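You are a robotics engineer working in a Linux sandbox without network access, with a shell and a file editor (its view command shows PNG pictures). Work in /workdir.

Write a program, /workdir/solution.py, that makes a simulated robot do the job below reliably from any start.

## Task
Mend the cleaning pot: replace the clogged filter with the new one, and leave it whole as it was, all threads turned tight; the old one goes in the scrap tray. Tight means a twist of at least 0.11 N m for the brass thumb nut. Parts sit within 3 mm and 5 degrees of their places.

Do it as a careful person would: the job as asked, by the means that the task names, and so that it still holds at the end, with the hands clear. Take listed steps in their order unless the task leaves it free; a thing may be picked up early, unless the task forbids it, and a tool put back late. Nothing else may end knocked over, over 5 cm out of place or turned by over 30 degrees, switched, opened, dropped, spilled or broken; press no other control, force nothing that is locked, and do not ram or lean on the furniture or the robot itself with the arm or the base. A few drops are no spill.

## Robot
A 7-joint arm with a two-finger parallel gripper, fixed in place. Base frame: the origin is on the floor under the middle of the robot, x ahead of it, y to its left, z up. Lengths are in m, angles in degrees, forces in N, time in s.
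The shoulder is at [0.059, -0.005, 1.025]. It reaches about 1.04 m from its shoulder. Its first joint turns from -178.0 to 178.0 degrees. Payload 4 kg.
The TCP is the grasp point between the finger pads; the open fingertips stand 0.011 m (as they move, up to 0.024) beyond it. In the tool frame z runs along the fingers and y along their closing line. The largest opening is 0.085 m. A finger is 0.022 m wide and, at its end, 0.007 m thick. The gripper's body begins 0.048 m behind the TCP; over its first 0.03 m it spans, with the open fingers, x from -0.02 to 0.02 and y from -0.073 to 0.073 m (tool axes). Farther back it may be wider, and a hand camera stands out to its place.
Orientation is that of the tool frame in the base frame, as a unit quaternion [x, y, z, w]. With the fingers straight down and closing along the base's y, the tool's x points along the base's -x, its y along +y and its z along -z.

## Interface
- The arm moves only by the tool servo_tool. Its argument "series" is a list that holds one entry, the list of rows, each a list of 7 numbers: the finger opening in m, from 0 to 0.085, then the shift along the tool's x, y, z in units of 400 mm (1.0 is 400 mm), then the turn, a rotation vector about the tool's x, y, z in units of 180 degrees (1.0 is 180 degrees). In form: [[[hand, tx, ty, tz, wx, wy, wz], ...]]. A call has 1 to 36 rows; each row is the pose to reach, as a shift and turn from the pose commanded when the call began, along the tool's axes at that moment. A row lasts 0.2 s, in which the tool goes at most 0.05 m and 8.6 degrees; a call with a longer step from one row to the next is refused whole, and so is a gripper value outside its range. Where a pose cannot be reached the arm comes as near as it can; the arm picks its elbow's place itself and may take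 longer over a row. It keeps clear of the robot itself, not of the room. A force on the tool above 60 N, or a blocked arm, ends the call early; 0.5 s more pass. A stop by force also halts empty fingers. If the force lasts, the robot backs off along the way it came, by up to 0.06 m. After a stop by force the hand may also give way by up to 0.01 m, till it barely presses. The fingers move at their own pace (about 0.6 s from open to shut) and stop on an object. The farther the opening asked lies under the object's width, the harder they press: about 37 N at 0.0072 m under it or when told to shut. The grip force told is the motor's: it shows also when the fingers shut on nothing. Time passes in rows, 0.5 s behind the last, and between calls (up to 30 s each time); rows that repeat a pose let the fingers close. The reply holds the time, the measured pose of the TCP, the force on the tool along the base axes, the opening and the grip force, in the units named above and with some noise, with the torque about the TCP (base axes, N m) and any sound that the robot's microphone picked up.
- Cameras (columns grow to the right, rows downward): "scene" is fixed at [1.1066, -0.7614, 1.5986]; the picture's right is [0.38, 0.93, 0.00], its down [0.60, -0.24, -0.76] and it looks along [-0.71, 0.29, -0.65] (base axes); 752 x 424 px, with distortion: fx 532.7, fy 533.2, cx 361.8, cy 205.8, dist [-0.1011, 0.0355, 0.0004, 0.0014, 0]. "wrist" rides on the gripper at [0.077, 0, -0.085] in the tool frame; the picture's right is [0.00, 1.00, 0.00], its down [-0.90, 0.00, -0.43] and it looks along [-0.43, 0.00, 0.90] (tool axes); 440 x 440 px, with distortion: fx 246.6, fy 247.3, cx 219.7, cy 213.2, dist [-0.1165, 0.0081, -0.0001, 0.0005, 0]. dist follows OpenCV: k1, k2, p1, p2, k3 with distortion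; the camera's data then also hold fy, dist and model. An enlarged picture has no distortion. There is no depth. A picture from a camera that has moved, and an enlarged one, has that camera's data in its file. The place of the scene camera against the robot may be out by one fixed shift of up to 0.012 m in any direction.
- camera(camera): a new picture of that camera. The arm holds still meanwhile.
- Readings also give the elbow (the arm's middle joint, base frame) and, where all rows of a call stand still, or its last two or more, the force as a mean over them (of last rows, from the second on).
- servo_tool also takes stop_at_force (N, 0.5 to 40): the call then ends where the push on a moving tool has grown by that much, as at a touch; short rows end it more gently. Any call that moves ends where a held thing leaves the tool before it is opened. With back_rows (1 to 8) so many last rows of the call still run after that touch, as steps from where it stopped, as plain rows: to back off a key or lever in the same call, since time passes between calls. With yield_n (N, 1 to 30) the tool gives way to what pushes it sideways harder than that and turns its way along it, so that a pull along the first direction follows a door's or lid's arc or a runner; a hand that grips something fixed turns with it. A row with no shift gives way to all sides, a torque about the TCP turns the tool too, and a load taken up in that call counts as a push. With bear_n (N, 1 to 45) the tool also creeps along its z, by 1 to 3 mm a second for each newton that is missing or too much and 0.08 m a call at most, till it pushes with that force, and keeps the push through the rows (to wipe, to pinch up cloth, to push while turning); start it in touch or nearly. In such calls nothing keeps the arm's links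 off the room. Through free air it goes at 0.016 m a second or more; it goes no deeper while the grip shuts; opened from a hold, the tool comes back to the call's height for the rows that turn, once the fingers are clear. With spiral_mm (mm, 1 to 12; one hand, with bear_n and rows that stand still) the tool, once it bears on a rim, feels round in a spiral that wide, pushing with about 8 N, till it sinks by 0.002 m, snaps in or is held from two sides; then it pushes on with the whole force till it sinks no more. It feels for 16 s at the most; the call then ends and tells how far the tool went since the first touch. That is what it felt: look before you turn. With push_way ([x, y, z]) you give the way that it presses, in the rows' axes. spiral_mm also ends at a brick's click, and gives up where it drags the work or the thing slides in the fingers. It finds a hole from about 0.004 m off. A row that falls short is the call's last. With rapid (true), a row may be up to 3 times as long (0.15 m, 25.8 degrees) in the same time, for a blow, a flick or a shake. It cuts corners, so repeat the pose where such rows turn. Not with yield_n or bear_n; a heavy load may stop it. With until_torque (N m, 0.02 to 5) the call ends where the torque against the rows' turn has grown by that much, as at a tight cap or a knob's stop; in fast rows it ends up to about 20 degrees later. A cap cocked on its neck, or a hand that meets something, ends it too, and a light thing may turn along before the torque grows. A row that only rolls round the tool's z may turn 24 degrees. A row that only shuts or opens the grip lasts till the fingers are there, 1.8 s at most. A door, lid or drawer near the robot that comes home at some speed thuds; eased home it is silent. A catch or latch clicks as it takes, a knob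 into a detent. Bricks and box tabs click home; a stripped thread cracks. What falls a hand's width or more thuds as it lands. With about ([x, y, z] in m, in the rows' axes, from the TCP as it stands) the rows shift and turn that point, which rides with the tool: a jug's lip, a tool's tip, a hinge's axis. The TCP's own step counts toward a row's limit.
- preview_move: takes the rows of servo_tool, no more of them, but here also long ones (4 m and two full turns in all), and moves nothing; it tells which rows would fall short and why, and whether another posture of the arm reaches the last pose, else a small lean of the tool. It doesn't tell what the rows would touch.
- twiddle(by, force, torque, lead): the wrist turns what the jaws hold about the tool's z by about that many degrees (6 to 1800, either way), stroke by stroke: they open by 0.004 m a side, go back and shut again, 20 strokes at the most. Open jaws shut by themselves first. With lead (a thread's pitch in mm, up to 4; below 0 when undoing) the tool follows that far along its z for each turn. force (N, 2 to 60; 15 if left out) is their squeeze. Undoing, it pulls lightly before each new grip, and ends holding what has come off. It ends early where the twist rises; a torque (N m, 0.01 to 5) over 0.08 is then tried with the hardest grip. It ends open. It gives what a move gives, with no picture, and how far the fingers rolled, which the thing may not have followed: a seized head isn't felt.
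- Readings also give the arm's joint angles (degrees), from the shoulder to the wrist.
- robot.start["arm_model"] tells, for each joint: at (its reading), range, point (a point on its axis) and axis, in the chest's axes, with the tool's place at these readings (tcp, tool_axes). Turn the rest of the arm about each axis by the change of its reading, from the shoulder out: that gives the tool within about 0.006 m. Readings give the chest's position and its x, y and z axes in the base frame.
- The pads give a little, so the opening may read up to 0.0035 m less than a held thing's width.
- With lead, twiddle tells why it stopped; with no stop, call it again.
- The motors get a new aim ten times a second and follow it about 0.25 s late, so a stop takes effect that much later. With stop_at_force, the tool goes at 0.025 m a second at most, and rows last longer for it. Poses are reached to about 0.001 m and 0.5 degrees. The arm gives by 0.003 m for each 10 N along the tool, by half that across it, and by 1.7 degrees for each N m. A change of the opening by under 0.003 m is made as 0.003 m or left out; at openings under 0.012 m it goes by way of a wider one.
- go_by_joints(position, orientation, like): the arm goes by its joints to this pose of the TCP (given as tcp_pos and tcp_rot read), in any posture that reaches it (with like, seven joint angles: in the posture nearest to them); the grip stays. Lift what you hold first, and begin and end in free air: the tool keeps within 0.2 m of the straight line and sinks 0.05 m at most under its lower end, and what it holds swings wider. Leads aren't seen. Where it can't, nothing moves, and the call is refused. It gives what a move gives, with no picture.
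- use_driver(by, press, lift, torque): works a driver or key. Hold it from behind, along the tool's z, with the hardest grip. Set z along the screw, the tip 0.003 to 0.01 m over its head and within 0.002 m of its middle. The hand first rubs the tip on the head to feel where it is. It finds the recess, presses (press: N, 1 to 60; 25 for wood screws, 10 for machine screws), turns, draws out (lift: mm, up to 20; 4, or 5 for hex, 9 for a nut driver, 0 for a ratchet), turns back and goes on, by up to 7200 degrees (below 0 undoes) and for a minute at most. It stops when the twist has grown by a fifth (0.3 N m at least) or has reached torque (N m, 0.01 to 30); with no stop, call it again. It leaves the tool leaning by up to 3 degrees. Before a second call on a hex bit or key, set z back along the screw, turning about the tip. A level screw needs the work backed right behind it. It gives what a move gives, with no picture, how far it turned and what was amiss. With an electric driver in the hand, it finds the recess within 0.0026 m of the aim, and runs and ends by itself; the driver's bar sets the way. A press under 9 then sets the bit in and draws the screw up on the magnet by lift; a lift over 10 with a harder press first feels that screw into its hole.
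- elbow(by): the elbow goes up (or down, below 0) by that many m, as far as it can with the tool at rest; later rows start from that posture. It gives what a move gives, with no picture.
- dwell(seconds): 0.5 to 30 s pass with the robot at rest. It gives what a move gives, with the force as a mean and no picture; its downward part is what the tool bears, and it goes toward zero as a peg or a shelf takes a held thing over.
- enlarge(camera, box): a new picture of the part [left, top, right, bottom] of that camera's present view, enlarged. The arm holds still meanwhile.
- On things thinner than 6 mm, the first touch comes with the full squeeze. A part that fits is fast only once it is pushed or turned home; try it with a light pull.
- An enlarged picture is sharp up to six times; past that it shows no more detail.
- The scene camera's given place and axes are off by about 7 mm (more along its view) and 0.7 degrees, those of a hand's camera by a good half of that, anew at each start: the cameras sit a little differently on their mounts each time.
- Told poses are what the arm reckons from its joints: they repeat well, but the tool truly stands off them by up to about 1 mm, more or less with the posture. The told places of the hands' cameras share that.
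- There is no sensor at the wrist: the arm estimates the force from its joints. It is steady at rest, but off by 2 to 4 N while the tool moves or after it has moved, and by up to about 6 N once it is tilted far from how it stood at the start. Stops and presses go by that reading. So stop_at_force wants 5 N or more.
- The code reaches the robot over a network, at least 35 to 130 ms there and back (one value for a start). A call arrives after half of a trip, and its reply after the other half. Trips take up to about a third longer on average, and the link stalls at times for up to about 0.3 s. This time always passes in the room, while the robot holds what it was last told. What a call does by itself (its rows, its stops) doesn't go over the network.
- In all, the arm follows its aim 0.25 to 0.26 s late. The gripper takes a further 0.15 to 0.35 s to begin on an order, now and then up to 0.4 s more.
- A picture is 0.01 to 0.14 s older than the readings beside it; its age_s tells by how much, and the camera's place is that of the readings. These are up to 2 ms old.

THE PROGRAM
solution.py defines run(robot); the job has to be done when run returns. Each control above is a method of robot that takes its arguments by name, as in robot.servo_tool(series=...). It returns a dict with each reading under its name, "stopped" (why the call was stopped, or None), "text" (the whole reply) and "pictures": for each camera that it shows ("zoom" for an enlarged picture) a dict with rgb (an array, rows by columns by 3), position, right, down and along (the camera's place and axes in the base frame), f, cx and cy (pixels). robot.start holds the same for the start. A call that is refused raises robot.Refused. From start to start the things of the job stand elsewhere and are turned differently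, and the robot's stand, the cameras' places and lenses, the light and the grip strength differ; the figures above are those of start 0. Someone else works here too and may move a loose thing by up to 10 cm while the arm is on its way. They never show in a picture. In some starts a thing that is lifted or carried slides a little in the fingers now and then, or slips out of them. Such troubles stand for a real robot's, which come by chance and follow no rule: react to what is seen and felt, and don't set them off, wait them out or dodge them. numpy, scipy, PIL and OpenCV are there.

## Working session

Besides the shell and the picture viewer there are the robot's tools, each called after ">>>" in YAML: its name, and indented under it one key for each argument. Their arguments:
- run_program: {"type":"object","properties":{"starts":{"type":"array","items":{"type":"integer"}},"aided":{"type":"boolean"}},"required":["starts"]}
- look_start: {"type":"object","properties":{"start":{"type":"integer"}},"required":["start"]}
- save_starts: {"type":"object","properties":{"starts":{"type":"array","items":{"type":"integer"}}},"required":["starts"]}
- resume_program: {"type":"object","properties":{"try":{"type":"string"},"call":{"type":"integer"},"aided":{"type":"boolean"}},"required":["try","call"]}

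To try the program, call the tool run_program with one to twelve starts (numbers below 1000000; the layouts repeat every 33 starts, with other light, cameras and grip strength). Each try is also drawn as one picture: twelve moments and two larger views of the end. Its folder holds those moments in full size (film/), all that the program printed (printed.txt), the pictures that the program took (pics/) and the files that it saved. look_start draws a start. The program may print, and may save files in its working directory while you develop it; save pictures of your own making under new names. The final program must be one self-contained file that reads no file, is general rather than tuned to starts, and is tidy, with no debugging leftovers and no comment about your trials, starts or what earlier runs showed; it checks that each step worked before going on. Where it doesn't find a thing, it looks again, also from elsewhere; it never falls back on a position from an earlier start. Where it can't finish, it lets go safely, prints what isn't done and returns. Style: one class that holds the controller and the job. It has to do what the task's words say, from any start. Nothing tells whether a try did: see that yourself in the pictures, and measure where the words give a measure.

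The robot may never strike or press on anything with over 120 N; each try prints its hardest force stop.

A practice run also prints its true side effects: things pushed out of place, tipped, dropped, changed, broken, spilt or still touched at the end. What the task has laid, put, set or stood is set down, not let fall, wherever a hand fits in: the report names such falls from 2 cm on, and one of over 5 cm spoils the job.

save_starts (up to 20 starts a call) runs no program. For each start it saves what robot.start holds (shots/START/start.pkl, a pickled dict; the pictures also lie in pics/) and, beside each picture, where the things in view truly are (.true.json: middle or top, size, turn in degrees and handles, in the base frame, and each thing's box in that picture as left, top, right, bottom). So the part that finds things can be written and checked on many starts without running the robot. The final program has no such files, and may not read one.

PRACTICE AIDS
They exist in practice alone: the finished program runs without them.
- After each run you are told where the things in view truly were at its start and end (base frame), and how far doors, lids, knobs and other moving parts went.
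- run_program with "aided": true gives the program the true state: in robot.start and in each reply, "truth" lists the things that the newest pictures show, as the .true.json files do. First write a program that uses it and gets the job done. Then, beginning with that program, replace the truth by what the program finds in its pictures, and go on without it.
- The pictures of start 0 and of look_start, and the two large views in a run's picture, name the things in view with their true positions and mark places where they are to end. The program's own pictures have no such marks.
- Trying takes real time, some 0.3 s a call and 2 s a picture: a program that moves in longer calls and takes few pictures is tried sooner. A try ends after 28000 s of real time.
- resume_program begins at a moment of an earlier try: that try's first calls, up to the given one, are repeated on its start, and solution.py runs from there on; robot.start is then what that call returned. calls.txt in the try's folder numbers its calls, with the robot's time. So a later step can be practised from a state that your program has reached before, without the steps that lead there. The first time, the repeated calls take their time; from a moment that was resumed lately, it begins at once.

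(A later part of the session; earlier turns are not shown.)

View /workdir/pics/s.png

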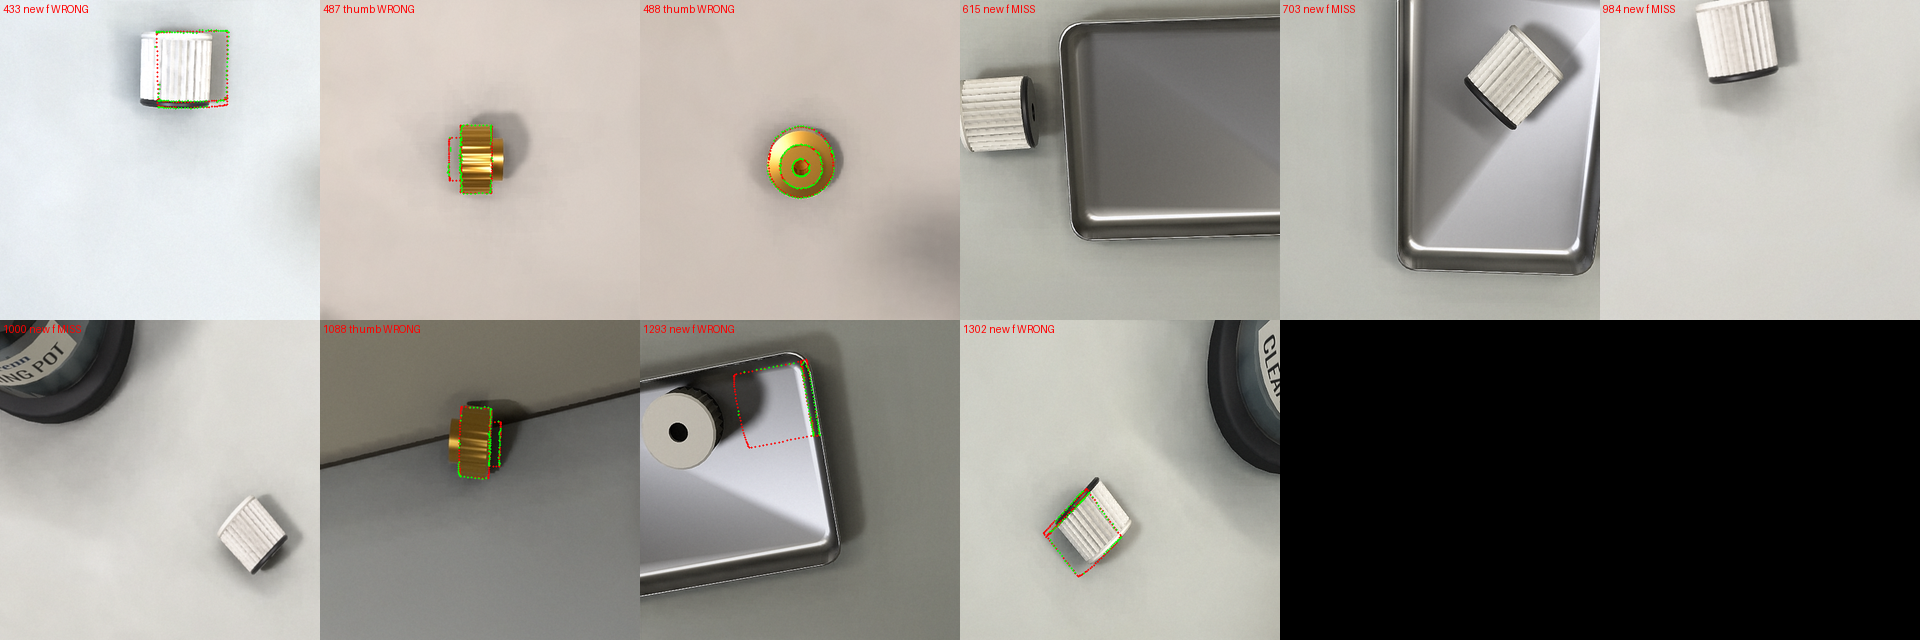

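```bash
cd /workdir && awk 'length>120' src/main.py | head; python -m py_compile src/main.py && echo ok; wc -l src/main.py; cat dev/tail.py; sed -n 1,420p src/main.py
```

```text
ok
1180 src/main.py


# ======== dev
import pickle, sys, time, traceback
np.set_printoptions(suppress=True, precision=2, linewidth=200)
class Dev(PotMender):
    def __init__(self, robot):
        self.log = []; self.t0 = time.time(); self.n = 0
        super().__init__(robot)
    def p(self, *a): print('%6.1f' % self.state['clock'], *a)
    def caller(self, k=2): return '<'.join(f.name for f in traceback.extract_stack()[-1 - k:-5 - k:-1] if f.name not in ('<lambda>', 'persist', 'mend', '<listcomp>'))
    def keep(self, pic, tag):
        if pic is not None:
            pic['id'] = len(self.log); self.log.append(dict(tag=tag, pic={k: v for k, v in pic.items() if k not in CLEAR_STEP}, fits=[], truth=self.robot.truth, mount=self.mount.copy(), table=self.table, pot=self.pot, tray=(self.tray, self.tray_turn), r={k: v for k, v in self.state.items() if k not in ('pictures', 'truth')}))
        return pic
    def snap(self, c): return self.keep(super().snap(c), 'snap ' + self.caller())
    def look(self, *a, **k): return self.keep(super().look(*a, **k), self.caller())
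    def fit(self, picture, shape, guess, *a, **k):
        s = super().fit(picture, shape, guess, *a, **k); c = self.caller()
        if not c.startswith(('recognise', 'best_pose')):
            self.p('  fit', picture['id'], c, 'd', (s.base - guess) * 1000, 'q %.2f' % s.quality); self.mark(s, shape)
        return s
    def mark(self, s, shape):
        P = self.contour(s.picture, shape, s.base, s.axis)[1]
        self.log[s.picture['id']]['fits'].append((self.project(s.picture, s.base + P), s.pixels))
    def recognise(self, picture, part, spot, reach, **k):
        s = super().recognise(picture, part, spot, reach)
        if picture is not None: self.log[picture['id']]['rec'] = (part.name, spot, reach)
        self.p('  recognise', picture and picture['id'], part.name, spot * 1000, s and (s.base * 1000, s.axis, 'q %.2f' % s.quality), self.true(part))
        if s: self.mark(s, part.outline)
        return s
    def true(self, part):
        for t in self.robot.truth or []:
            if t['name'].endswith(part.name) and 'centre' in t: return 'TRUE', t['centre'], t['yaw'], t['tilt']
        return ''
    def learn_mount(self, v):
        super().learn_mount(v); self.p('  mount', self.mount[:3] * 1000, np.degrees(self.mount[3:]), 'pot', self.pot * 1000)
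    def yaws(self):
        if not self.robot.truth: return ''
        self.robot.camera(camera='wrist'); return [(t['name'][-3:], t['yaw'], t['tilt'], t['centre'][2]) for t in self.robot.truth if t['name'] in ('cleaning pot', 'brass thumb nut')]
    def twiddle(self, by, **k):
        r = super().twiddle(by, **k); self.p('  twiddle', by, self.state['stopped'], self.state.get('fingers rolled'), self.state['tcp_pos'], 'j7', self.state['joint angles'][6], self.yaws()); return r
    def roll(self, by, **k):
        a = self.axes; f = self.state.get('mean force'); super().roll(by, **k); self.p('  roll', by, '%.1f' % np.degrees(Rotation.from_matrix(a.T @ self.axes).as_rotvec()[2]), self.state['stopped'], 'j7', self.state['joint angles'][6], 'F', self.state['force'], 'T', self.state['ft_torque'], self.yaws() if k else '')
    def centre_on_nut(self, turn):
        g = super().centre_on_nut(turn); self.p('  gap %.2f' % (g * 1000), self.state['force'], [(t['name'][-3:], t['yaw']) for t in self.robot.truth or [] if t['name'] in ('cleaning pot', 'brass thumb nut')]); return g
    def send(self, rows, **o):
        try: super().send(rows, **o)
        finally:
            s = self.state
            if s['stopped'] or 'heard' in s['text'] or 'reach' in s['text'] or 'spiral_mm' in o: self.p('  stop', self.caller(), s['tcp_pos'], s['force'], (s['stopped'] or '')[:(200 if 'spiral_mm' in o else 40)], [l for l in s['text'].split('\n') if 'heard' in l or 'reach' in l or 'went' in l])
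    def settle(self, position, axes):
        t = self.state['clock']; super().settle(position, axes); self.p('  settle', self.caller(), (position - self.position) * 1000, '%.1fs' % (self.state['clock'] - t))
    def take_note(self, part, base, axis):
        super().take_note(part, base, axis); self.p('  held', part.name, self.held.base * 1000, self.held.axis, self.state['opening'], 'j567', self.state['joint angles'][4:])
    def plan_grasp(self, part, seen):
        p, a, s = super().plan_grasp(part, seen); t, l = self.attitude(p, a); self.p('  plan', p * 1000, 'turn %.0f' % t, 'lean', l @ self.frame(p)[:, [1, 0]], 'room %.1f' % (1000 * self.room(p + self.hand(self.gape(part)) @ a.T, self.obstacles(p, part)))); return p, a, s
    def persist(self, name, step):
        self.p('STEP', name, 'real %.0f' % (time.time() - self.t0)); return super().persist(name, step)
class Spy:
    def __init__(self, robot): self.robot = robot; self.start = robot.start; self.Refused = robot.Refused; self.truth = robot.start.get('truth')
    def __getattr__(self, name):
        def call(**k):
            r = getattr(self.robot, name)(**k)
            if r.get('truth'): self.truth = r['truth']
            return r
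        return call
def job(m): m.mend()
def run(robot):
    o = sys.stdout; sys.stdout = open('log.txt', 'w', buffering=1); m = Dev(Spy(robot))
    try: job(m)
    except Exception: traceback.print_exc(file=sys.stdout)
    finally:
        sys.stdout = o; pickle.dump(m.log, open('log.pkl', 'wb'))
        for l in open('log.txt'):
            if l.startswith(('Setback', 'Not done', 'The pot', 'Traceback')): print(l.strip()[:150])
"""Mend the cleaning pot: nut and guard off, clogged filter to the scrap tray, new filter, guard and nut on."""
from collections import namedtuple
from itertools import chain

import cv2
import numpy as np
from scipy.optimize import least_squares
from scipy.spatial.transform import Rotation

# A round edge, in m along a thing's axis from its base. With low < high it is the outline of a solid
# cylinder; with low == high a flat ring, of which side names the half that is used, seen from the camera.
Edge = namedtuple('Edge', 'tone radius low high side')
# seat: the base's height over the table on the pot; waist: the height at which the pads take it;
# outline: all that tells how it lies, its body first; face: the edges that place it best when upright.
Part = namedtuple('Part', 'name radius height seat waist outline face')
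Sighting = namedtuple('Sighting', 'base axis quality evidence picture points pixels normals')
Hold = namedtuple('Hold', 'part base axis')

LID = Edge('dark', 0.04086, 0.0836, 0.0836, 'far')
KNURL = Edge('brass', 0.0126, 0.0043, 0.016, 'all')
CAGE = Edge('blue', 0.0179, 0.0006, 0.0298, 'all')
CAP_RIM = Edge('any', 0.0129, 0.026, 0.026, 'far')
CAP_HOLE = Edge('dark', 0.00305, 0.026, 0.026, 'near')
FILTER_FACE = (CAP_RIM, CAP_HOLE, Edge('dark', 0.013, 0.0016, 0.0016, 'near'))
NUT = Part('thumb nut', 0.0126, 0.016, 0.118, 0.0075,
           (KNURL, Edge('any', 0.008, 0.0, 0.0043, 'all'), Edge('any', 0.0032, 0.0, 0.0, 'all')), (KNURL,))
GUARD = Part('guard', 0.0179, 0.03, 0.088, 0.016,
             (CAGE, Edge('any', 0.0033, 0.03, 0.03, 'all'), Edge('dark', 0.014, 0.0, 0.0, 'all'),
              Edge('any', 0.018, 0.006, 0.006, 'near'), Edge('any', 0.018, 0.021, 0.021, 'near')), (CAGE,))
NEW = Part('new filter', 0.013, 0.026, 0.088, 0.013,
           (Edge('any', 0.0128, 0.002, 0.026, 'all'), Edge('black', 0.013, 0.0, 0.002, 'all'), CAP_HOLE), FILTER_FACE)
OLD = Part('clogged filter', 0.013, 0.026, 0.088, 0.013,
           (Edge('dark', 0.0129, 0.0, 0.026, 'all'), Edge('brown', 0.0129, 0.002, 0.026, 'all'),
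            Edge('any', 0.0129, 0.0, 0.026, 'all')), FILTER_FACE)

UP = np.array([0.0, 0.0, 1.0])
TABLE_HEIGHT = 0.74          # first guess; a touch on the nut corrects it
STUD_TOP = 0.127
THREAD_PITCH = 0.001
THREAD_LENGTH = 0.006
SNUG, TIGHT = 0.1, 0.15      # N m: tight is well over the 0.11 asked, and under what turns the pot on the table
TRAY_HALF = (0.054, 0.039)
TRAY_FLOOR, TRAY_RIM = 0.004, 0.018
CRUISE = 0.195               # the TCP's height over the table at which a held part clears the pot
FINGERTIP = 0.0238           # beyond the TCP, with the fingers shut
BITE = 0.019                 # a part's waist lies this far beyond the TCP
UPPER_ARM, FOREARM, HAND_LENGTH = 0.421, 0.314, 0.3095
STRETCH = 0.729              # from the shoulder to the wrist at most
PITCH_RANGE = (-35.0, 50.0)  # about the closing line, above 0 with the hand camera raised
TOPPLE = 22.0                # let go at a lesser tilt, a part settles as meant
CLEAR_STEP = {'brass': 0.08, 'brown': 0.025, 'blue': 0.06, 'any': 0.04, 'dark': 0.12, 'black': 0.3}
CELL = 0.002
ATTEMPTS = 8


class PotMender:
    """Finds the things with the cameras, moves the arm and does the job."""

    def __init__(self, robot):
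        self.robot = robot
        self.state = robot.start
        self.opening = min(robot.start['opening'], 0.085)
        joints = np.array(robot.start['arm_model']['point'])
        self.shoulder = robot.start['chest position'] + np.array([*joints[0, :2], joints[1, 2]])
        self.lenses = {name: dict(picture, camera=name) for name, picture in robot.start['pictures'].items()}
        wrist = self.lenses['wrist']
        self.eye = {key: np.array(wrist[key]) @ self.axes for key in ('right', 'down', 'along')}
        self.eye['position'] = (wrist['position'] - self.position) @ self.axes
        self.mount = np.zeros(6)
        self.table = TABLE_HEIGHT
        self.pot = self.tray = self.held = None
        self.tray_turn = 0.0
        self.fitted = {OLD, GUARD, NUT}
        self.places = {}
        self.failed_grasps = []

    # ------------------------------------------------------------------ the job

    def mend(self):
        steps = [('measure the pot', self.study_pot),
                 ('find the scrap tray', self.find_tray),
                 ('find the new filter', lambda: self.find(NEW)),
                 ('take the thumb nut off', lambda: self.put_aside(NUT)),
                 ('take the guard off', lambda: self.put_aside(GUARD)),
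                 ('put the clogged filter in the scrap tray', self.scrap_filter),
                 ('fit the new filter', lambda: self.fit_on(NEW)),
                 ('fit the guard', lambda: self.fit_on(GUARD)),
                 ('screw the thumb nut tight', self.screw_nut)]
        for index, (name, step) in enumerate(steps):
            if not self.persist(name, step):
                self.persist('let go', self.withdraw)
                print('Not done: ' + '; '.join(name for name, _ in steps[index:]) + '.')
                return
        self.persist('clear the hand', self.withdraw)
        print('The pot is mended and the clogged filter lies in the scrap tray.')

    def persist(self, name, step):
        """Every step begins by looking how things stand, so after a setback it is simply begun again."""
        for _ in range(ATTEMPTS):
            try:
                step()
                return True
            except (RuntimeError, self.robot.Refused) as setback:
                print(f'Setback ({name}): {setback}')
        return False

    def study_pot(self):
        """Learn the hand camera's error from views round the pot, and the table's height from a touch."""
        self.mount, self.table = np.zeros(6), TABLE_HEIGHT
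        self.find_pot()
        views = [self.view_pot(CRUISE, turn) for turn in (110, -110, 0)]
        self.learn_mount(views)
        top = self.pot + (NUT.seat + NUT.height + FINGERTIP) * UP
        self.move(top + 0.02 * UP, self.frame(top), opening=0.0)
        touched = self.move(top - 0.01 * UP, step=0.002, force=6)
        self.table += self.position[2] - top[2]
        self.move(self.position + 0.015 * UP)
        if not touched:
            raise RuntimeError('the nut was not under the fingers')
        self.set_fingers(self.gape(NUT))
        self.learn_mount(views)
        views += [self.view_pot(NUT.seat + NUT.waist + BITE + 0.002, turn) for turn in (0, 110)]
        self.learn_mount(views)

    def view_pot(self, height, turn):
        position = self.pot + height * UP
        downward = self.position[2] > position[2] + 0.01
        if self.move(position, self.frame(position, turn), force=10 if downward else None):
            raise RuntimeError('the hand met something over the pot')
        picture = self.look(self.pot + 0.105 * UP, 0.06)
        seen = self.fit(picture, self.stack(self.fitted), self.pot, reach=0.025, lift=0.015)
        if seen.quality < 0.6:
            raise RuntimeError('the pot is no longer where it was')
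        return seen

    def put_aside(self, part):
        self.take(part)
        self.park()

    def scrap_filter(self):
        self.take(OLD)
        self.find_tray()
        if not self.set_down([self.tray + TRAY_FLOOR * UP]):
            raise RuntimeError('the hand does not fit into the tray')
        self.find(OLD)
        if not self.in_tray(self.places[OLD]):
            raise RuntimeError('the clogged filter is not in the tray')

    def fit_on(self, part):
        if part not in self.fitted or self.on_stud(part) is None:
            self.take_upright(part, 20)
            self.thread_on()
            self.release()
            self.fitted.add(part)
        seen = self.on_stud(part)
        if seen is None or abs(seen.base[2] - self.table - part.seat) > 0.002:
            if seen is not None:
                self.take(part)
            raise RuntimeError(f'the {part.name} is not on its seat')

    def screw_nut(self):
        if NUT not in self.fitted or self.on_stud(NUT) is None:
            self.take_upright(NUT, 2)
            self.thread_on()
            self.held = None
            self.fitted.add(NUT)
            self.twiddle(360, torque=SNUG)
        if not any(self.run_down() for _ in range(8)):
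            self.take(NUT)
            raise RuntimeError('the nut does not run down to the guard')
        if not any(self.tighten() for _ in range(4)):
            raise RuntimeError('the nut does not bear the full twist')

    def withdraw(self):
        """Set down what is still held and lift the hand clear."""
        if self.held:
            self.park()
        self.rise()
        position = self.position + 0.08 * UP
        self.move(position, self.frame(position))

    # ------------------------------------------------------------------ the nut on its thread

    def centre_on_nut(self, turn):
        """Bring the open fingers round the nut on the stud, and tell the gap between it and its seat."""
        for _ in range(4):
            seen = self.on_stud(NUT)
            if seen is None:
                raise RuntimeError('the nut is not on the stud')
            target = seen.base + (NUT.waist + BITE) * UP
            axes = self.frame(target, turn)
            self.set_fingers(self.gape(NUT))
            if np.linalg.norm(target - self.position) > 0.008:
                self.approach(target, axes)
            elif axes[:, 0] @ self.axes[:, 0] < 0.95:
                self.move(target, axes)
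            else:
                self.settle(target, axes)
                return seen.base[2] - self.table - NUT.seat
        raise RuntimeError('the pot does not stay in place')

    def roll(self, by, step=20):
        """Turn the tool clockwise about its own axis, following the thread."""
        shares = np.linspace(0, 1, int(np.ceil(abs(by) / step)) + 1)[1:]
        self.send(np.outer(shares, [0, 0, by / 360 * THREAD_PITCH / 0.4, 0, 0, by / 180]))

    def twiddle(self, by, **limits):
        self.note(self.robot.twiddle(by=float(by), lead=float(np.sign(by) * 1000 * THREAD_PITCH), **limits))
        self.opening = self.state['opening']
        return self.state['stopped'] or ''

    def unscrew(self):
        """Twiddle the nut nearly to the thread's end, and roll it off in one stroke that doesn't tug at the pot."""
        left = np.inf
        for _ in range(10):
            before, left = left, THREAD_LENGTH - self.centre_on_nut(-120)
            if left > 0.0006:
                by = min(720, 360 * (left - 0.0003) / THREAD_PITCH)
                free = 'come off' in self.twiddle(-by, force=15 if left < before - 0.0002 else 35)
            else:
                self.set_fingers(2 * NUT.radius - 0.004)
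                self.roll(-150)
                self.roll(-150)
                free = self.lifts_off()
            if free:
                self.set_fingers(0.0)
                self.take_note(NUT, self.position - (NUT.waist + BITE) * UP, UP)
                return
        raise RuntimeError('the nut does not come off')

    def lifts_off(self):
        """Raise the gripped nut a little, and see that the pot stays down."""
        start = self.position
        self.move(start + 0.007 * UP, step=0.002)
        picture = self.look(self.pot + 0.11 * UP, 0.055)
        pot = self.fit(picture, self.stack([GUARD]), self.pot, reach=0.003, lift=0.008)
        if pot.quality > 0.35 and pot.base[2] < self.table + 0.002:
            return True
        self.move(start, step=0.002)
        return False

    def run_down(self):
        """Twiddle the nut on by up to two turns, and tell whether it is then snug on the guard."""
        by = np.clip(360 * self.centre_on_nut(0) / THREAD_PITCH + 120, 60, 720)
        return 'twist' in self.twiddle(by, torque=SNUG) and self.centre_on_nut(0) < 0.001

    def tighten(self):
        """Turn the snug nut on, leaning on it to keep the pot still; tell whether it then bears the full twist."""
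        self.centre_on_nut(0)
        self.set_fingers(0.0)
        self.move(self.position - 0.002 * UP)
        self.roll(16, step=2)
        self.set_fingers(self.gape(NUT))
        self.centre_on_nut(0)
        return 'twist' in self.twiddle(12, torque=TIGHT)

    # ------------------------------------------------------------------ handling parts

    @staticmethod
    def gape(part):
        return 2 * part.radius + 0.014

    def take(self, part):
        """Get the part into the hand from wherever it is, and lift it."""
        if self.held is None:
            seen = self.find(part)
            if part is NUT and part in self.fitted:
                self.unscrew()
            else:
                self.grasp(part, seen)
        if part in self.fitted:
            self.fitted.remove(part)
            self.move(self.position + (STUD_TOP + 0.005 - self.held_height()) * UP, step=0.01)
        self.rise()

    def take_upright(self, part, slant):
        """Hold the part within slant degrees of the tool's axis, standing it up on the table as needed."""
        for _ in range(6):
            self.take(part)
            if -self.held.axis[2] > np.cos(np.radians(slant)):
                return
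            self.park()
        raise RuntimeError(f'the {part.name} will not stand upright')

    def grasp(self, part, seen):
        position, axes, seen = self.plan_grasp(part, seen)
        self.failed_grasps.append((position, axes))
        self.approach(position, axes, self.gape(part))
        shift = self.shift_of(part, seen) if seen.axis[2] > 0.99 else np.zeros(3)
        self.settle(position + shift, axes)
        self.set_fingers(0.0)
        width = part.height if abs(axes[:, 1] @ seen.axis) > 0.7 else 2 * part.radius
        if abs(self.state['opening'] - width) > 0.005:
            self.set_fingers(self.gape(part))
            raise RuntimeError(f'the fingers did not close on the {part.name}')
        self.failed_grasps.clear()
        self.take_note(part, seen.base + shift, seen.axis)

    def shift_of(self, part, seen):
        """How far the upright part, now between the open fingers, stands from where it was seen."""
        if part in self.fitted:
            shape, base, reach, half = self.stack(self.fitted), self.pot, 0.012, 0.05
        else:
            shape, base, reach, half = part.face, seen.base, 0.008, 0.035
        check = self.fit(self.look(seen.base + part.waist * UP, half), shape, base, reach=reach)
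        if check.quality < 0.4 or np.linalg.norm(check.base - base) > 0.005:
            raise RuntimeError(f'the {part.name} is no longer where it was')
        return check.base - base

    def take_note(self, part, base, axis):
        self.held = Hold(part, (base - self.position) @ self.axes, axis @ self.axes)

    def held_pose(self):
        return self.position + self.axes @ self.held.base, self.axes @ self.held.axis

    def held_height(self):
        return self.held_pose()[0][2] - self.table

    def check_hold(self, picture):
        """See where the upright part now sits in the fingers, and tell whether it was seen there."""
        part, (base, axis) = self.held.part, self.held_pose()
        seen = self.fit(picture, part.face, base, axis, reach=0.004, lift=0.012)
        if abs(seen.base[2] - base[2]) < 0.0018:
            seen = self.fit(picture, part.face, base, axis, reach=0.004)
        if seen.quality > 0.5:
            self.take_note(part, seen.base, axis)
        return seen.quality > 0.5

    def held_pitch(self):
        """The tool's pitch at which the held part stands upright."""
        return np.degrees(np.arctan2(self.held.axis[0], -self.held.axis[2]))

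    def thread_on(self):
        """Lower the held part over the stud until it rests on the pot, or the nut on the thread's start."""
        part = self.held.part
        entry = STUD_TOP - (part.height - 0.002 if part is GUARD else 0.0)
        home = STUD_TOP - 0.002 if part is NUT else part.seat + 0.004
        for _ in range(4):
            axes = self.frame(self.pot, pitch=0.0 if part is NUT else self.held_pitch())
            self.hover_with_part(axes)
            self.move(self.place_for(self.pot + (STUD_TOP + 0.004) * UP, axes), axes, step=0.02)
            if part is not GUARD or not self.move(self.place_for(self.pot + (entry + 0.004) * UP, axes), force=8):
                self.settle(self.place_for(self.pot + (entry + 0.002) * UP, axes), axes)
                self.move(self.place_for(self.pot + (part.seat - 0.012) * UP, axes), step=0.002, force=6)
                for _ in range(2):
                    if self.held_height() > home:
                        self.send([[0.0] * 6] * 5, bear_n=6, spiral_mm=3, push_way=list(map(float, -UP @ axes)))
            if part is not NEW:
                self.check_hold(self.look(self.pot + 0.115 * UP, 0.055))
            if self.held_height() < home:
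                return
            self.move(self.position + (STUD_TOP + 0.005 - self.held_height()) * UP, step=0.01)
        self.park()
        raise RuntimeError(f'the {part.name} does not go over the stud')

    def hover_with_part(self, axes):
        """Hold the part beside the stud, where one picture shows both it and the pot's lid."""
        for _ in range(2):
            back = self.frame(self.pot)[:, 0] * 0.035
            position = self.place_for(self.pot - back + (STUD_TOP + 0.018) * UP, axes)
            self.travel(position, axes)
            self.move(position, axes)
            picture = self.look(self.pot - back / 2 + 0.125 * UP, 0.06)
            if self.track_pot(picture):
                if self.check_hold(picture):
                    return
                part = self.held.part
                self.park()
                raise RuntimeError(f'the {part.name} has turned in the fingers')
            self.find_pot()
        raise RuntimeError('the pot does not stay in place')

    def place_for(self, base, axes):
        """Where the TCP must be for the held part's base to be there."""
        return base - axes @ self.held.base

    def park(self):
        """Set the held part down on a bare piece of the table."""
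        self.rise()
        for camera in ('scene', 'wrist'):
            spots = self.parking_spots(self.snap(camera))
            if self.set_down(spots, check_bare=True):
                return
        raise RuntimeError('there is no free place on the table')

    def set_down(self, spots, check_bare=False):
        """Put the held part on the first of these spots that has room for the hand."""
        part = self.held.part
        for spot in spots:
            axes = self.plan_set_down(spot)
            if axes is None:
                continue
            self.travel(self.rest_position(spot, axes), axes)
            if check_bare:
                cells = self.grid(spot, 0.15)
                near = np.linalg.norm(cells - spot[:2], axis=-1) < 0.025
                picture = self.snap('wrist')
                visible = self.plan(picture, self.unhidden(picture), cells, 0.0)[0][near] > 0.5
                if np.mean(visible & ~self.bare(picture, cells)[near]) > 0.1:
                    continue
            if self.held.axis[2] < -0.99 and self.held_pose()[1][2] > 0.9:
                self.check_hold(self.look(self.position + BITE * self.axes[:, 2], 0.04))
            position = self.rest_position(spot, axes)
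            self.approach(position + 0.015 * UP, axes)
            self.move(position - 0.02 * UP, step=0.002, force=6)
            if self.position[2] > position[2] + 0.014:
                raise RuntimeError('the part met something above the table')
            self.places[part] = spot
            self.release()
            return True
        return False

    def rest_position(self, spot, axes):
        """Where the TCP is when the held part rests with its middle over the spot."""
        part, axis = self.held.part, axes @ self.held.axis
        return self.place_for(self.resting_base(part, spot, axis), axes)

    @staticmethod
    def resting_base(part, spot, axis):
        slope = np.sqrt(max(0.0, 1 - axis[2] ** 2))
```

```bash
cd /workdir && sed -n 420,820p src/main.py
```

```text
        slope = np.sqrt(max(0.0, 1 - axis[2] ** 2))
        depth = max(edge.radius * slope - height * axis[2] for edge in part.outline for height in edge[2:4])
        return spot + depth * UP - axis * [1, 1, 0] * part.height / 2

    def release(self):
        part, self.held = self.held.part, None
        self.set_fingers(self.gape(part))
        self.move(self.position + 0.03 * UP, step=0.015)

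    # ------------------------------------------------------------------ choosing poses

    def plan_grasp(self, part, seen):
        """The best grasp, and how the part sits in it: one lying far out is taken askew and turns in the fingers."""
        if part in self.fitted:
            return seen.base + (part.waist + BITE) * UP, self.frame(seen.base), seen
        for skew in (0, 15, -15, 30, -30, 45, -45):
            axis = Rotation.from_euler('z', skew, degrees=True).apply(seen.axis)
            base = self.middle(part, seen) - axis * part.height / 2
            options = list(self.grasps(part, base + (part.waist if axis[2] > 0.9 else part.height * 0.55) * axis, axis))
            if options:
                return (*min(options, key=lambda option: option[0])[1:], seen._replace(base=base, axis=axis))
        raise RuntimeError(f'the {part.name} lies out of reach')

    def grasps(self, part, waist, axis):
        """The grasps in reach as (cost, position, axes): cheap with room round the hand and little work left."""
        hand, obstacles = self.hand(self.gape(part)), self.obstacles(waist, part)
        for work, line, along in self.grips(axis, self.frame(waist)[:, 1]):
            lean = np.degrees(np.arccos(np.clip(-along[2], -1, 1)))
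            if lean > 66:
                continue
            axes = np.column_stack([np.cross(line, along), line, along])
            points = waist - BITE * along + hand @ axes.T
            astride = any(self.in_tray(waist + side * line * self.gape(part) / 2) != self.in_tray(waist)
                          for side in (1, -1))
            floor = self.table + TRAY_RIM if astride else self.places[part][2]
            raised = max(0.0, floor + 0.0015 - points[:, 2].min())
            position = waist - BITE * along + raised * UP
            turn = abs(self.attitude(position, axes)[0])
            if raised < 0.0075 and turn <= 136 - 0.4 * lean and self.suits_arm(position, axes):
                room = self.room(points + raised * UP, obstacles)
                cost = work * (part is not OLD) + 0.2 * lean + 30 * max(lean - 50, 0) + 0.05 * turn + 4000 * raised
                cost += 100 * abs(line[2]) - 8000 * min(room, 0.008) - 40000 * min(room - 0.001, 0)
                cost += sum(150 * max(0.0, 1 - np.linalg.norm(axes - tried) / 0.8)
                            for place, tried in self.failed_grasps if np.linalg.norm(place - position) < 0.02)
                yield cost, position, axes

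    @staticmethod
    def grips(axis, across):
        """The ways to hold a round part, as (work left to stand it up, closing line, the fingers' way)."""
        if abs(axis[2]) < 0.99:
            across = np.cross(UP, axis) / np.linalg.norm(np.cross(UP, axis))
        lines = Rotation.from_rotvec(np.outer(np.arange(0, 360, 15), axis), degrees=True).apply(across)
        pitches = np.arange(-180, 180, 5)
        for line in lines:
            alongs = Rotation.from_rotvec(np.outer(pitches, line), degrees=True).apply(-axis)
            for pitch, along in zip(pitches, alongs):
                tilt, stands = PotMender.best_rest(pitch)[1:]
                if axis[2] > 0.99:
                    yield (20 + abs(pitch) if pitch else 0), line, along
                else:
                    yield (0 if stands else 100) + 2 * tilt, line, along
            if abs(axis[2]) < 0.2:
                yield from ((120, sign * axis, line) for sign in (1, -1))

    @staticmethod
    def best_rest(upright):
        """For a part that is upright at that pitch: the pitch to let go at, the tilt left, and whether it stands."""
        pitch = np.clip(upright, *PITCH_RANGE)
        if abs(upright - pitch) <= TOPPLE:
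            return pitch, abs(upright - pitch), True
        lying = min(upright + np.array([-270, -90, 90, 270]), key=lambda rest: abs(rest - np.mean(PITCH_RANGE)))
        pitch = np.clip(lying, *PITCH_RANGE)
        return pitch, abs(lying - pitch), False

    def plan_set_down(self, spot):
        """Tool axes that stand the held part up on the spot, or lay it so that the next grasp can."""
        part = self.held.part
        if abs(self.held.axis[1]) > 0.7:
            pitch = 0.0
        elif part is OLD:
            pitch = np.clip((self.held_pitch() + 40) % 90 - 40, *PITCH_RANGE)
        else:
            pitch = self.best_rest(self.held_pitch())[0]
        hand, obstacles, options = self.hand(self.gape(part)), self.obstacles(spot, part), []
        for turn in (0, 30, -30, 60, -60, 90, -90):
            axes = self.frame(spot, turn, pitch)
            position = self.rest_position(spot, axes)
            room = self.room(position + hand @ axes.T, obstacles)
            if self.suits_arm(position, axes) and room > 0.003:
                outward = abs(axes @ self.held.axis @ self.frame(spot)[:, 0])
                options.append((0.1 * abs(turn) + 30 * outward - 1000 * min(room, 0.01), axes))
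        return min(options, key=lambda option: option[0])[1] if options else None

    def suits_arm(self, position, axes):
        """Whether the arm gets there, and up from there, with its wrist bent the usual way and not too far."""
        if not self.reaches(position + 0.02 * UP, axes):
            return False
        for point in (position, self.on_table(position) + CRUISE * UP):
            along = self.leaned_into_reach(point, axes)[:, 2]
            wrist = point - HAND_LENGTH * along - self.shoulder
            span, outward = np.linalg.norm(wrist), self.frame(self.shoulder + wrist)[:, 0]
            if span < 0.26:
                return False
            slope = (np.arcsin(wrist[2] / span)
                     - np.arccos((span ** 2 + FOREARM ** 2 - UPPER_ARM ** 2) / (2 * span * FOREARM)))
            if (along @ (outward * np.sin(slope) - UP * np.cos(slope)) < 0.15
                    or along @ (outward * np.cos(slope) + UP * np.sin(slope)) < -0.33):
                return False
        return True

    def hand(self, opening):
        """Points on the hand and on its camera's line of sight, in the tool's axes."""
        inner = opening / 2
        layers = [(FINGERTIP, -0.011, 0.011, inner, inner + 0.007), (0.008, -0.011, 0.011, inner, inner + 0.01),
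                  (-0.012, -0.014, 0.014, inner, inner + 0.024), (-0.03, -0.02, 0.02, inner, inner + 0.032),
                  (-0.048, -0.02, 0.02, 0.0, inner + 0.035), (-0.075, -0.035, 0.035, 0.0, 0.06),
                  (-0.076, 0.05, 0.098, 0.0, 0.022), (-0.09, -0.065, 0.106, 0.0, 0.03),
                  (-0.13, -0.065, 0.09, 0.0, 0.045), (-0.18, -0.085, 0.085, 0.0, 0.06)]
        points = [(x, side * y, z) for z, left, right, near, far in layers for x in np.linspace(left, right, 7)
                  for y in np.linspace(near, far, 3) for side in (1, -1)]
        return np.vstack([points, np.linspace(self.eye['position'], [0.0, 0.0, BITE], 9)[1:7]])

    def obstacles(self, place, part):
        """What stands round a part at that place, as upright cylinders (x, y, radius, top)."""
        pot = [(0.02 if self.fitted else 0.004, 0.136)]
        if place[2] < self.table + LID.high:
            pot += [(0.047, 0.088), (0.055, 0.11)]
        posts = [(*self.pot[:2], radius, top) for radius, top in pot]
        posts += [(*spot[:2], 0.02, 0.036) for other, spot in self.places.items()
                  if other is not part and other not in self.fitted]
        if self.tray is not None:
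            posts += [(*point[:2], 0.004, TRAY_RIM) for point in self.tray_rim()]
        return np.array(posts) + [0, 0, 0, self.table]

    @staticmethod
    def room(points, obstacles):
        beside = np.linalg.norm(points[:, None, :2] - obstacles[:, :2], axis=2) - obstacles[:, 2]
        return np.maximum(beside, points[:, 2:] - obstacles[:, 3]).min()

    def tray_axes(self):
        return Rotation.from_euler('z', self.tray_turn, degrees=True).as_matrix()[:, :2]

    def tray_rim(self):
        corners = np.array([(1, 1), (-1, 1), (-1, -1), (1, -1), (1, 1)]) * TRAY_HALF
        rim = np.vstack([np.linspace(start, end, 12) for start, end in zip(corners, corners[1:])])
        return self.tray + rim @ self.tray_axes().T

    def parking_spots(self, picture):
        """Bare places in easy reach, the best first: near the pot and well away from everything."""
        cells = self.grid(self.pot, 0.4)
        free = cv2.distanceTransform(self.bare(picture, cells).astype(np.uint8), cv2.DIST_L2, 5) * CELL
        away = np.linalg.norm(cells - self.pot[:2], axis=-1)
        out = np.linalg.norm(cells - self.shoulder[:2], axis=-1)
        usable = (free > 0.04) & (away > 0.175) & (out > 0.4) & (out < 0.67)
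        for part, place in self.places.items():
            if part not in self.fitted and part is not self.held.part:
                usable &= np.linalg.norm(cells - place[:2], axis=-1) > 0.075
        score = usable * (1 - away + 1.2 * np.minimum(free, 0.1))
        return [self.on_table(cells[index]) for index in self.peaks(score, 0.1, 8, 0.04)]

    # ------------------------------------------------------------------ finding things

    @staticmethod
    def search(name, confirm, *leads):
        """Try one likely place after another, until a close look confirms one."""
        for place in chain(*leads):
            found = confirm(place)
            if found is not None:
                return found
        raise RuntimeError(f'the {name} is nowhere to be seen')

    def survey(self, near, spots):
        """The spots that wide pictures of both cameras suggest, with the hand at one place after another."""
        yield from spots(self.snap('scene'))
        if near is None:
            near, height = self.position, self.position[2]
        else:
            height = self.table + 0.28
        outward, aside = self.frame(near)[:, :2].T
        for out, across, turn in ((-0.05, 0, 0), (0, 0.15, 90), (0, -0.15, -90), (-0.18, 0, 0), (0.1, 0, 0)):
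            self.look_from(np.array([*(near + out * outward + across * aside)[:2], height]), turn)
            yield from spots(self.snap('wrist'))
            yield from spots(self.snap('scene'))

    def look_from(self, position, turn=0.0):
        """Take the hand camera there, or as near as is easy for the arm."""
        out = (position - self.shoulder) * [1, 1, 0]
        position = position + out * (np.clip(np.linalg.norm(out), 0.3, 0.8) / np.linalg.norm(out) - 1)
        self.travel(position, self.frame(position, turn))

    def find_pot(self):
        def confirm(place):
            self.look_from(place + CRUISE * UP - 0.02 * self.frame(place)[:, 0])
            picture = self.look(place + 0.1 * UP, 0.085)
            seen = self.fit(picture, self.stack(self.fitted), place, reach=0.04, lift=0.005)
            return self.on_table(seen.base) if seen.quality > 0.5 else None

        known = [] if self.pot is None else [self.pot]
        self.pot = self.search('pot', confirm, known, self.survey(self.pot, self.pot_spots))

    def track_pot(self, picture):
        """Correct the pot's place from a close picture, guard on or off; tell whether it was seen there."""
        fits = [self.fit(picture, self.stack(parts), self.pot) for parts in ([], [GUARD])]
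        seen = max(fits, key=lambda fit: fit.evidence)
        if seen.quality > 0.35:
            self.pot = seen.base
        return seen.quality > 0.35

    def on_stud(self, part):
        """The part as it sits on the stud, or None if it isn't there."""
        if np.linalg.norm((self.position - self.pot)[:2]) > 0.03:
            self.find_pot()
        picture = self.look(self.pot + 0.11 * UP, 0.055)
        if not self.track_pot(picture):
            self.find_pot()
            picture = self.look(self.pot + 0.11 * UP, 0.055)
            self.track_pot(picture)
        shape = part.face if part in (NUT, GUARD) else (CAP_RIM._replace(side='all'),)
        seen = self.fit(picture, shape, self.pot + (part.seat + 0.003) * UP, reach=0.0003, lift=0.009)
        if seen.quality > 0.55:
            self.fitted.add(part)
            return seen
        self.fitted.discard(part)
        self.places[part] = self.pot
        return None

    def find_tray(self):
        def confirm(place):
            self.look_from(place + (CRUISE + 0.02) * UP - 0.07 * self.frame(place)[:, 0])
            cells = self.grid(place, 0.15)
            score, turns = self.tray_score(self.look(place, 0.11), cells)
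            for index in self.peaks(score * (np.linalg.norm(cells - place[:2], axis=-1) < 0.045), 0.55, 1, 0.05):
                self.tray_turn = turns[index]
                return self.on_table(cells[index])
            return None

        def spots(picture):
            cells = self.grid(self.pot, 0.5)
            score = self.tray_score(picture, cells)[0] * self.blur(self.bare(picture, cells), 0.075, 0.1) ** 0.5
            return [self.on_table(cells[index]) for index in self.peaks(score * self.in_range(cells), 0.45, 2, 0.06)]

        known = [] if self.tray is None else [self.tray]
        self.tray = self.search('scrap tray', confirm, known, self.survey([*known, self.pot][0], spots))

    def find(self, part):
        """See how the part lies, on the stud or anywhere else."""
        def confirm(place):
            away = (place - self.pot) * [1, 1, 0]
            outward = self.frame(place)[:, 0]
            away = away / np.linalg.norm(away) if 0.02 < np.linalg.norm(away) < 0.12 else outward
            self.look_from(self.on_table(place + 0.06 * away - self.eye['position'][0] * outward) + CRUISE * UP)
            seen = self.recognise(self.look(place + part.radius * UP, 0.06), part, place, 0.038)
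            if seen is not None:
                self.places[part] = self.surface(self.middle(part, seen), place)
            return seen

        def spots(picture):
            sightings = [self.recognise(self.look(place, 0.045, picture['camera']), part, place, 0.02)
                         for place in self.part_spots(picture, part, near)]
            return [self.on_table(self.middle(part, seen)) for seen in sightings if seen is not None]

        def ledges():
            self.find_tray()
            yield self.tray + TRAY_FLOOR * UP
            self.find_pot()
            yield from (self.pot + level * UP for level in (LID.high + 0.002, GUARD.seat + 0.012, NUT.seat))

        known = [self.places[part]] if part in self.places else []
        near = [*known, self.pot][0]
        if part in self.fitted or (known and np.linalg.norm((near - self.pot)[:2]) < 0.045):
            seen = self.on_stud(part)
            if seen is not None:
                return seen
        return self.search(part.name, confirm, known, self.survey(near, spots), ledges())

    def on_table(self, point):
        return np.array([*point[:2], self.table])

    def surface(self, point, level):
        """The point put on what a part there rests on: that level on the pot, else the tray's floor or the table."""
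        if level[2] > self.table + LID.high / 2:
            return np.array([*point[:2], level[2]])
        return self.on_table(point) + TRAY_FLOOR * UP * self.in_tray(point)

    def in_tray(self, point):
        return self.tray is not None and np.all(np.abs((point - self.tray) @ self.tray_axes()) < TRAY_HALF)

    def in_range(self, cells):
        out = np.linalg.norm(cells - self.shoulder[:2], axis=-1)
        return (out > 0.25) & (out < 1.02)

    # ------------------------------------------------------------------ rough places from wide pictures

    @staticmethod
    def grid(centre, half, cell=CELL):
        ticks = np.arange(-round(half / cell), round(half / cell) + 1) * cell
        return np.stack(np.meshgrid(centre[0] + ticks, centre[1] + ticks), -1)

    def plan(self, picture, image, cells, height):
        """The image as a map of the plane at that height over the table, and where the picture covers it."""
        pixels = self.project(picture, np.dstack([cells, np.full(cells.shape[:2], self.table + height)]))
        return self.sample(image, pixels), ((pixels >= 0) & (pixels < image.shape[::-1])).all(-1)

    def blur(self, values, inner, outer):
        """The mean of a map over a ring round each cell."""
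        radius = np.linalg.norm(self.grid([0, 0], outer + CELL), axis=-1)
        ring = ((radius >= inner) & (radius <= outer)).astype(np.float32)
        return np.maximum(cv2.filter2D(values.astype(np.float32), -1, ring / ring.sum()), values.min())

    @staticmethod
    def slopes(values):
        smooth = cv2.GaussianBlur(values, (0, 0), 1.0)
        return np.dstack([cv2.Sobel(smooth, -1, 1, 0), cv2.Sobel(smooth, -1, 0, 1)]) / 8

    def directions(self, values, full):
        """A map's slopes, cut to length 1 where they are steeper than full."""
        slopes = self.slopes(values)
        return slopes / np.maximum(np.linalg.norm(slopes, axis=-1, keepdims=True), full)

    @staticmethod
    def peaks(score, least, count, apart):
        score, found, span = score.copy(), [], round(apart / CELL)
        while len(found) < count and score.max() > least:
            row, column = np.unravel_index(score.argmax(), score.shape)
            found.append((row, column))
            score[max(row - span, 0):row + span + 1, max(column - span, 0):column + span + 1] = least
        return found

    def unhidden(self, picture, things=()):
        """1 where the picture shows neither the hand nor any of the things, each given by points round it."""
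        mask = np.ones(picture['rgb'].shape[:2], np.float32)
        if picture['camera'] == 'wrist':
            hand = self.hand(self.state['opening'] + 0.004)
            hand = hand[(hand[:, 2] > -0.07) & (np.abs(hand[:, 0]) < 0.021)]
            pieces = [hand[hand[:, 1] > 0.001], hand[hand[:, 1] < -0.001], hand[hand[:, 2] < -0.04]]
            if self.held:
                pieces.append(self.post(np.array([0, 0, -0.005]), 0.022, 0.045))
            things = [*things, *(self.position + piece @ self.axes.T for piece in pieces)]
        for points in things:
            hull = cv2.convexHull(np.clip(self.project(picture, points), -2000, 2000).astype(np.int32))
            cv2.fillConvexPoly(mask, hull, 0)
        return cv2.erode(mask, np.ones((7, 7)))

    @staticmethod
    def post(foot, radius, height):
        angles = np.radians(np.arange(0, 360, 20))
        return foot + np.array([(radius * np.cos(a), radius * np.sin(a), z) for a in angles for z in (0, height)])

    def bare(self, picture, cells):
        """Where the picture shows bare table: the smooth, light stretch round the map's middle."""
        dark, covered = self.plan(picture, self.tone(picture, 'dark'), cells, 0.0)
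        smooth = covered & (np.linalg.norm(self.slopes(dark), axis=-1) < 0.25)
        middle = np.linalg.norm(cells - cells.mean((0, 1)), axis=-1) < 0.2
        if not (smooth & middle).any():
            return smooth & middle
        smooth &= dark < np.percentile(dark[smooth & middle], 25) + 5.5
        labels = cv2.connectedComponents(smooth.astype(np.uint8), connectivity=4)[1]
        return labels == np.bincount(labels[smooth & middle]).argmax()

    def pot_spots(self, picture):
        """Dark round lids over a round foot, with the guard's blue above them while that is on."""
        eye, axes = self.camera_pose(picture)
        first = self.pot is None
        cells = self.grid(eye + axes[:, 2] * (self.table - eye[2]) / axes[2, 2] if first else self.pot,
                          0.6 if first else 0.25)
        score = 0
        for radius, height in ((0.047, 0.006), (LID.radius, LID.high)):
            dark, covered = self.plan(picture, self.tone(picture, 'dark'), cells, height)
            offsets = self.grid([0, 0], radius + 2 * CELL)
            distance = np.linalg.norm(offsets, axis=-1, keepdims=True)
            ring = np.maximum(1 - np.abs(distance - radius) / CELL, 0)
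            inward = (-offsets / np.maximum(distance, CELL) * ring / ring.sum()).astype(np.float32)
            rising = self.directions(dark, 0.5)
            score = score + sum(cv2.filter2D(rising[..., k], -1, inward[..., k]) for k in (0, 1))
        score *= np.clip((self.blur(dark, 0.024, 0.036) - self.blur(dark, 0.06, 0.09)) / 4, 0, 1)
        if GUARD in self.fitted:
            blue = self.plan(picture, self.tone(picture, 'blue'), cells, GUARD.seat + 0.012)[0]
            score *= np.clip(self.blur(blue, 0.0, 0.018) - self.blur(blue, 0.05, 0.07), 0, 1)
        score *= covered & self.in_range(cells)
        return [self.on_table(cells[index]) for index in self.peaks(score, 0.6, 2, 0.04)]

    def tray_score(self, picture, cells):
        """How well the tray's rim fits round each cell, and at what turn."""
        dark, covered = self.plan(picture, self.tone(picture, 'dark'), cells, 0.017)
        x, y = np.moveaxis(self.directions(dark, 0.33), -1, 0)
        offsets, scores, turns = self.grid([0, 0], 0.08), [], np.arange(0, 180, 5)
        for turn in np.radians(turns):
            cos, sin = np.cos(turn), np.sin(turn)
            along, across = np.abs(offsets @ [cos, sin]), np.abs(offsets @ [-sin, cos])
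            ends = np.exp(-((along - TRAY_HALF[0]) / CELL) ** 2) * (across < TRAY_HALF[1] - 0.007)
            sides = np.exp(-((across - TRAY_HALF[1]) / CELL) ** 2) * (along < TRAY_HALF[0] - 0.007)
            lengthwise = (x * x - y * y) * np.cos(2 * turn) + 2 * x * y * np.sin(2 * turn)
            rim = (ends / ends.sum() - sides / sides.sum()) / 2
            scores.append(cv2.filter2D(lengthwise.astype(np.float32), -1, rim))
        return np.max(scores, 0) * covered, turns[np.argmax(scores, 0)]

    def part_spots(self, picture, part, near):
        """Small things of the part's tone on the table, the likeliest first."""
        cells = self.grid(near, 0.5)
        things = [self.post(self.pot, 0.052, 0.09), self.post(self.pot + 0.09 * UP, 0.03, 0.045),
                  np.vstack([self.tray_rim(), self.tray_rim() + TRAY_RIM * UP])]
```

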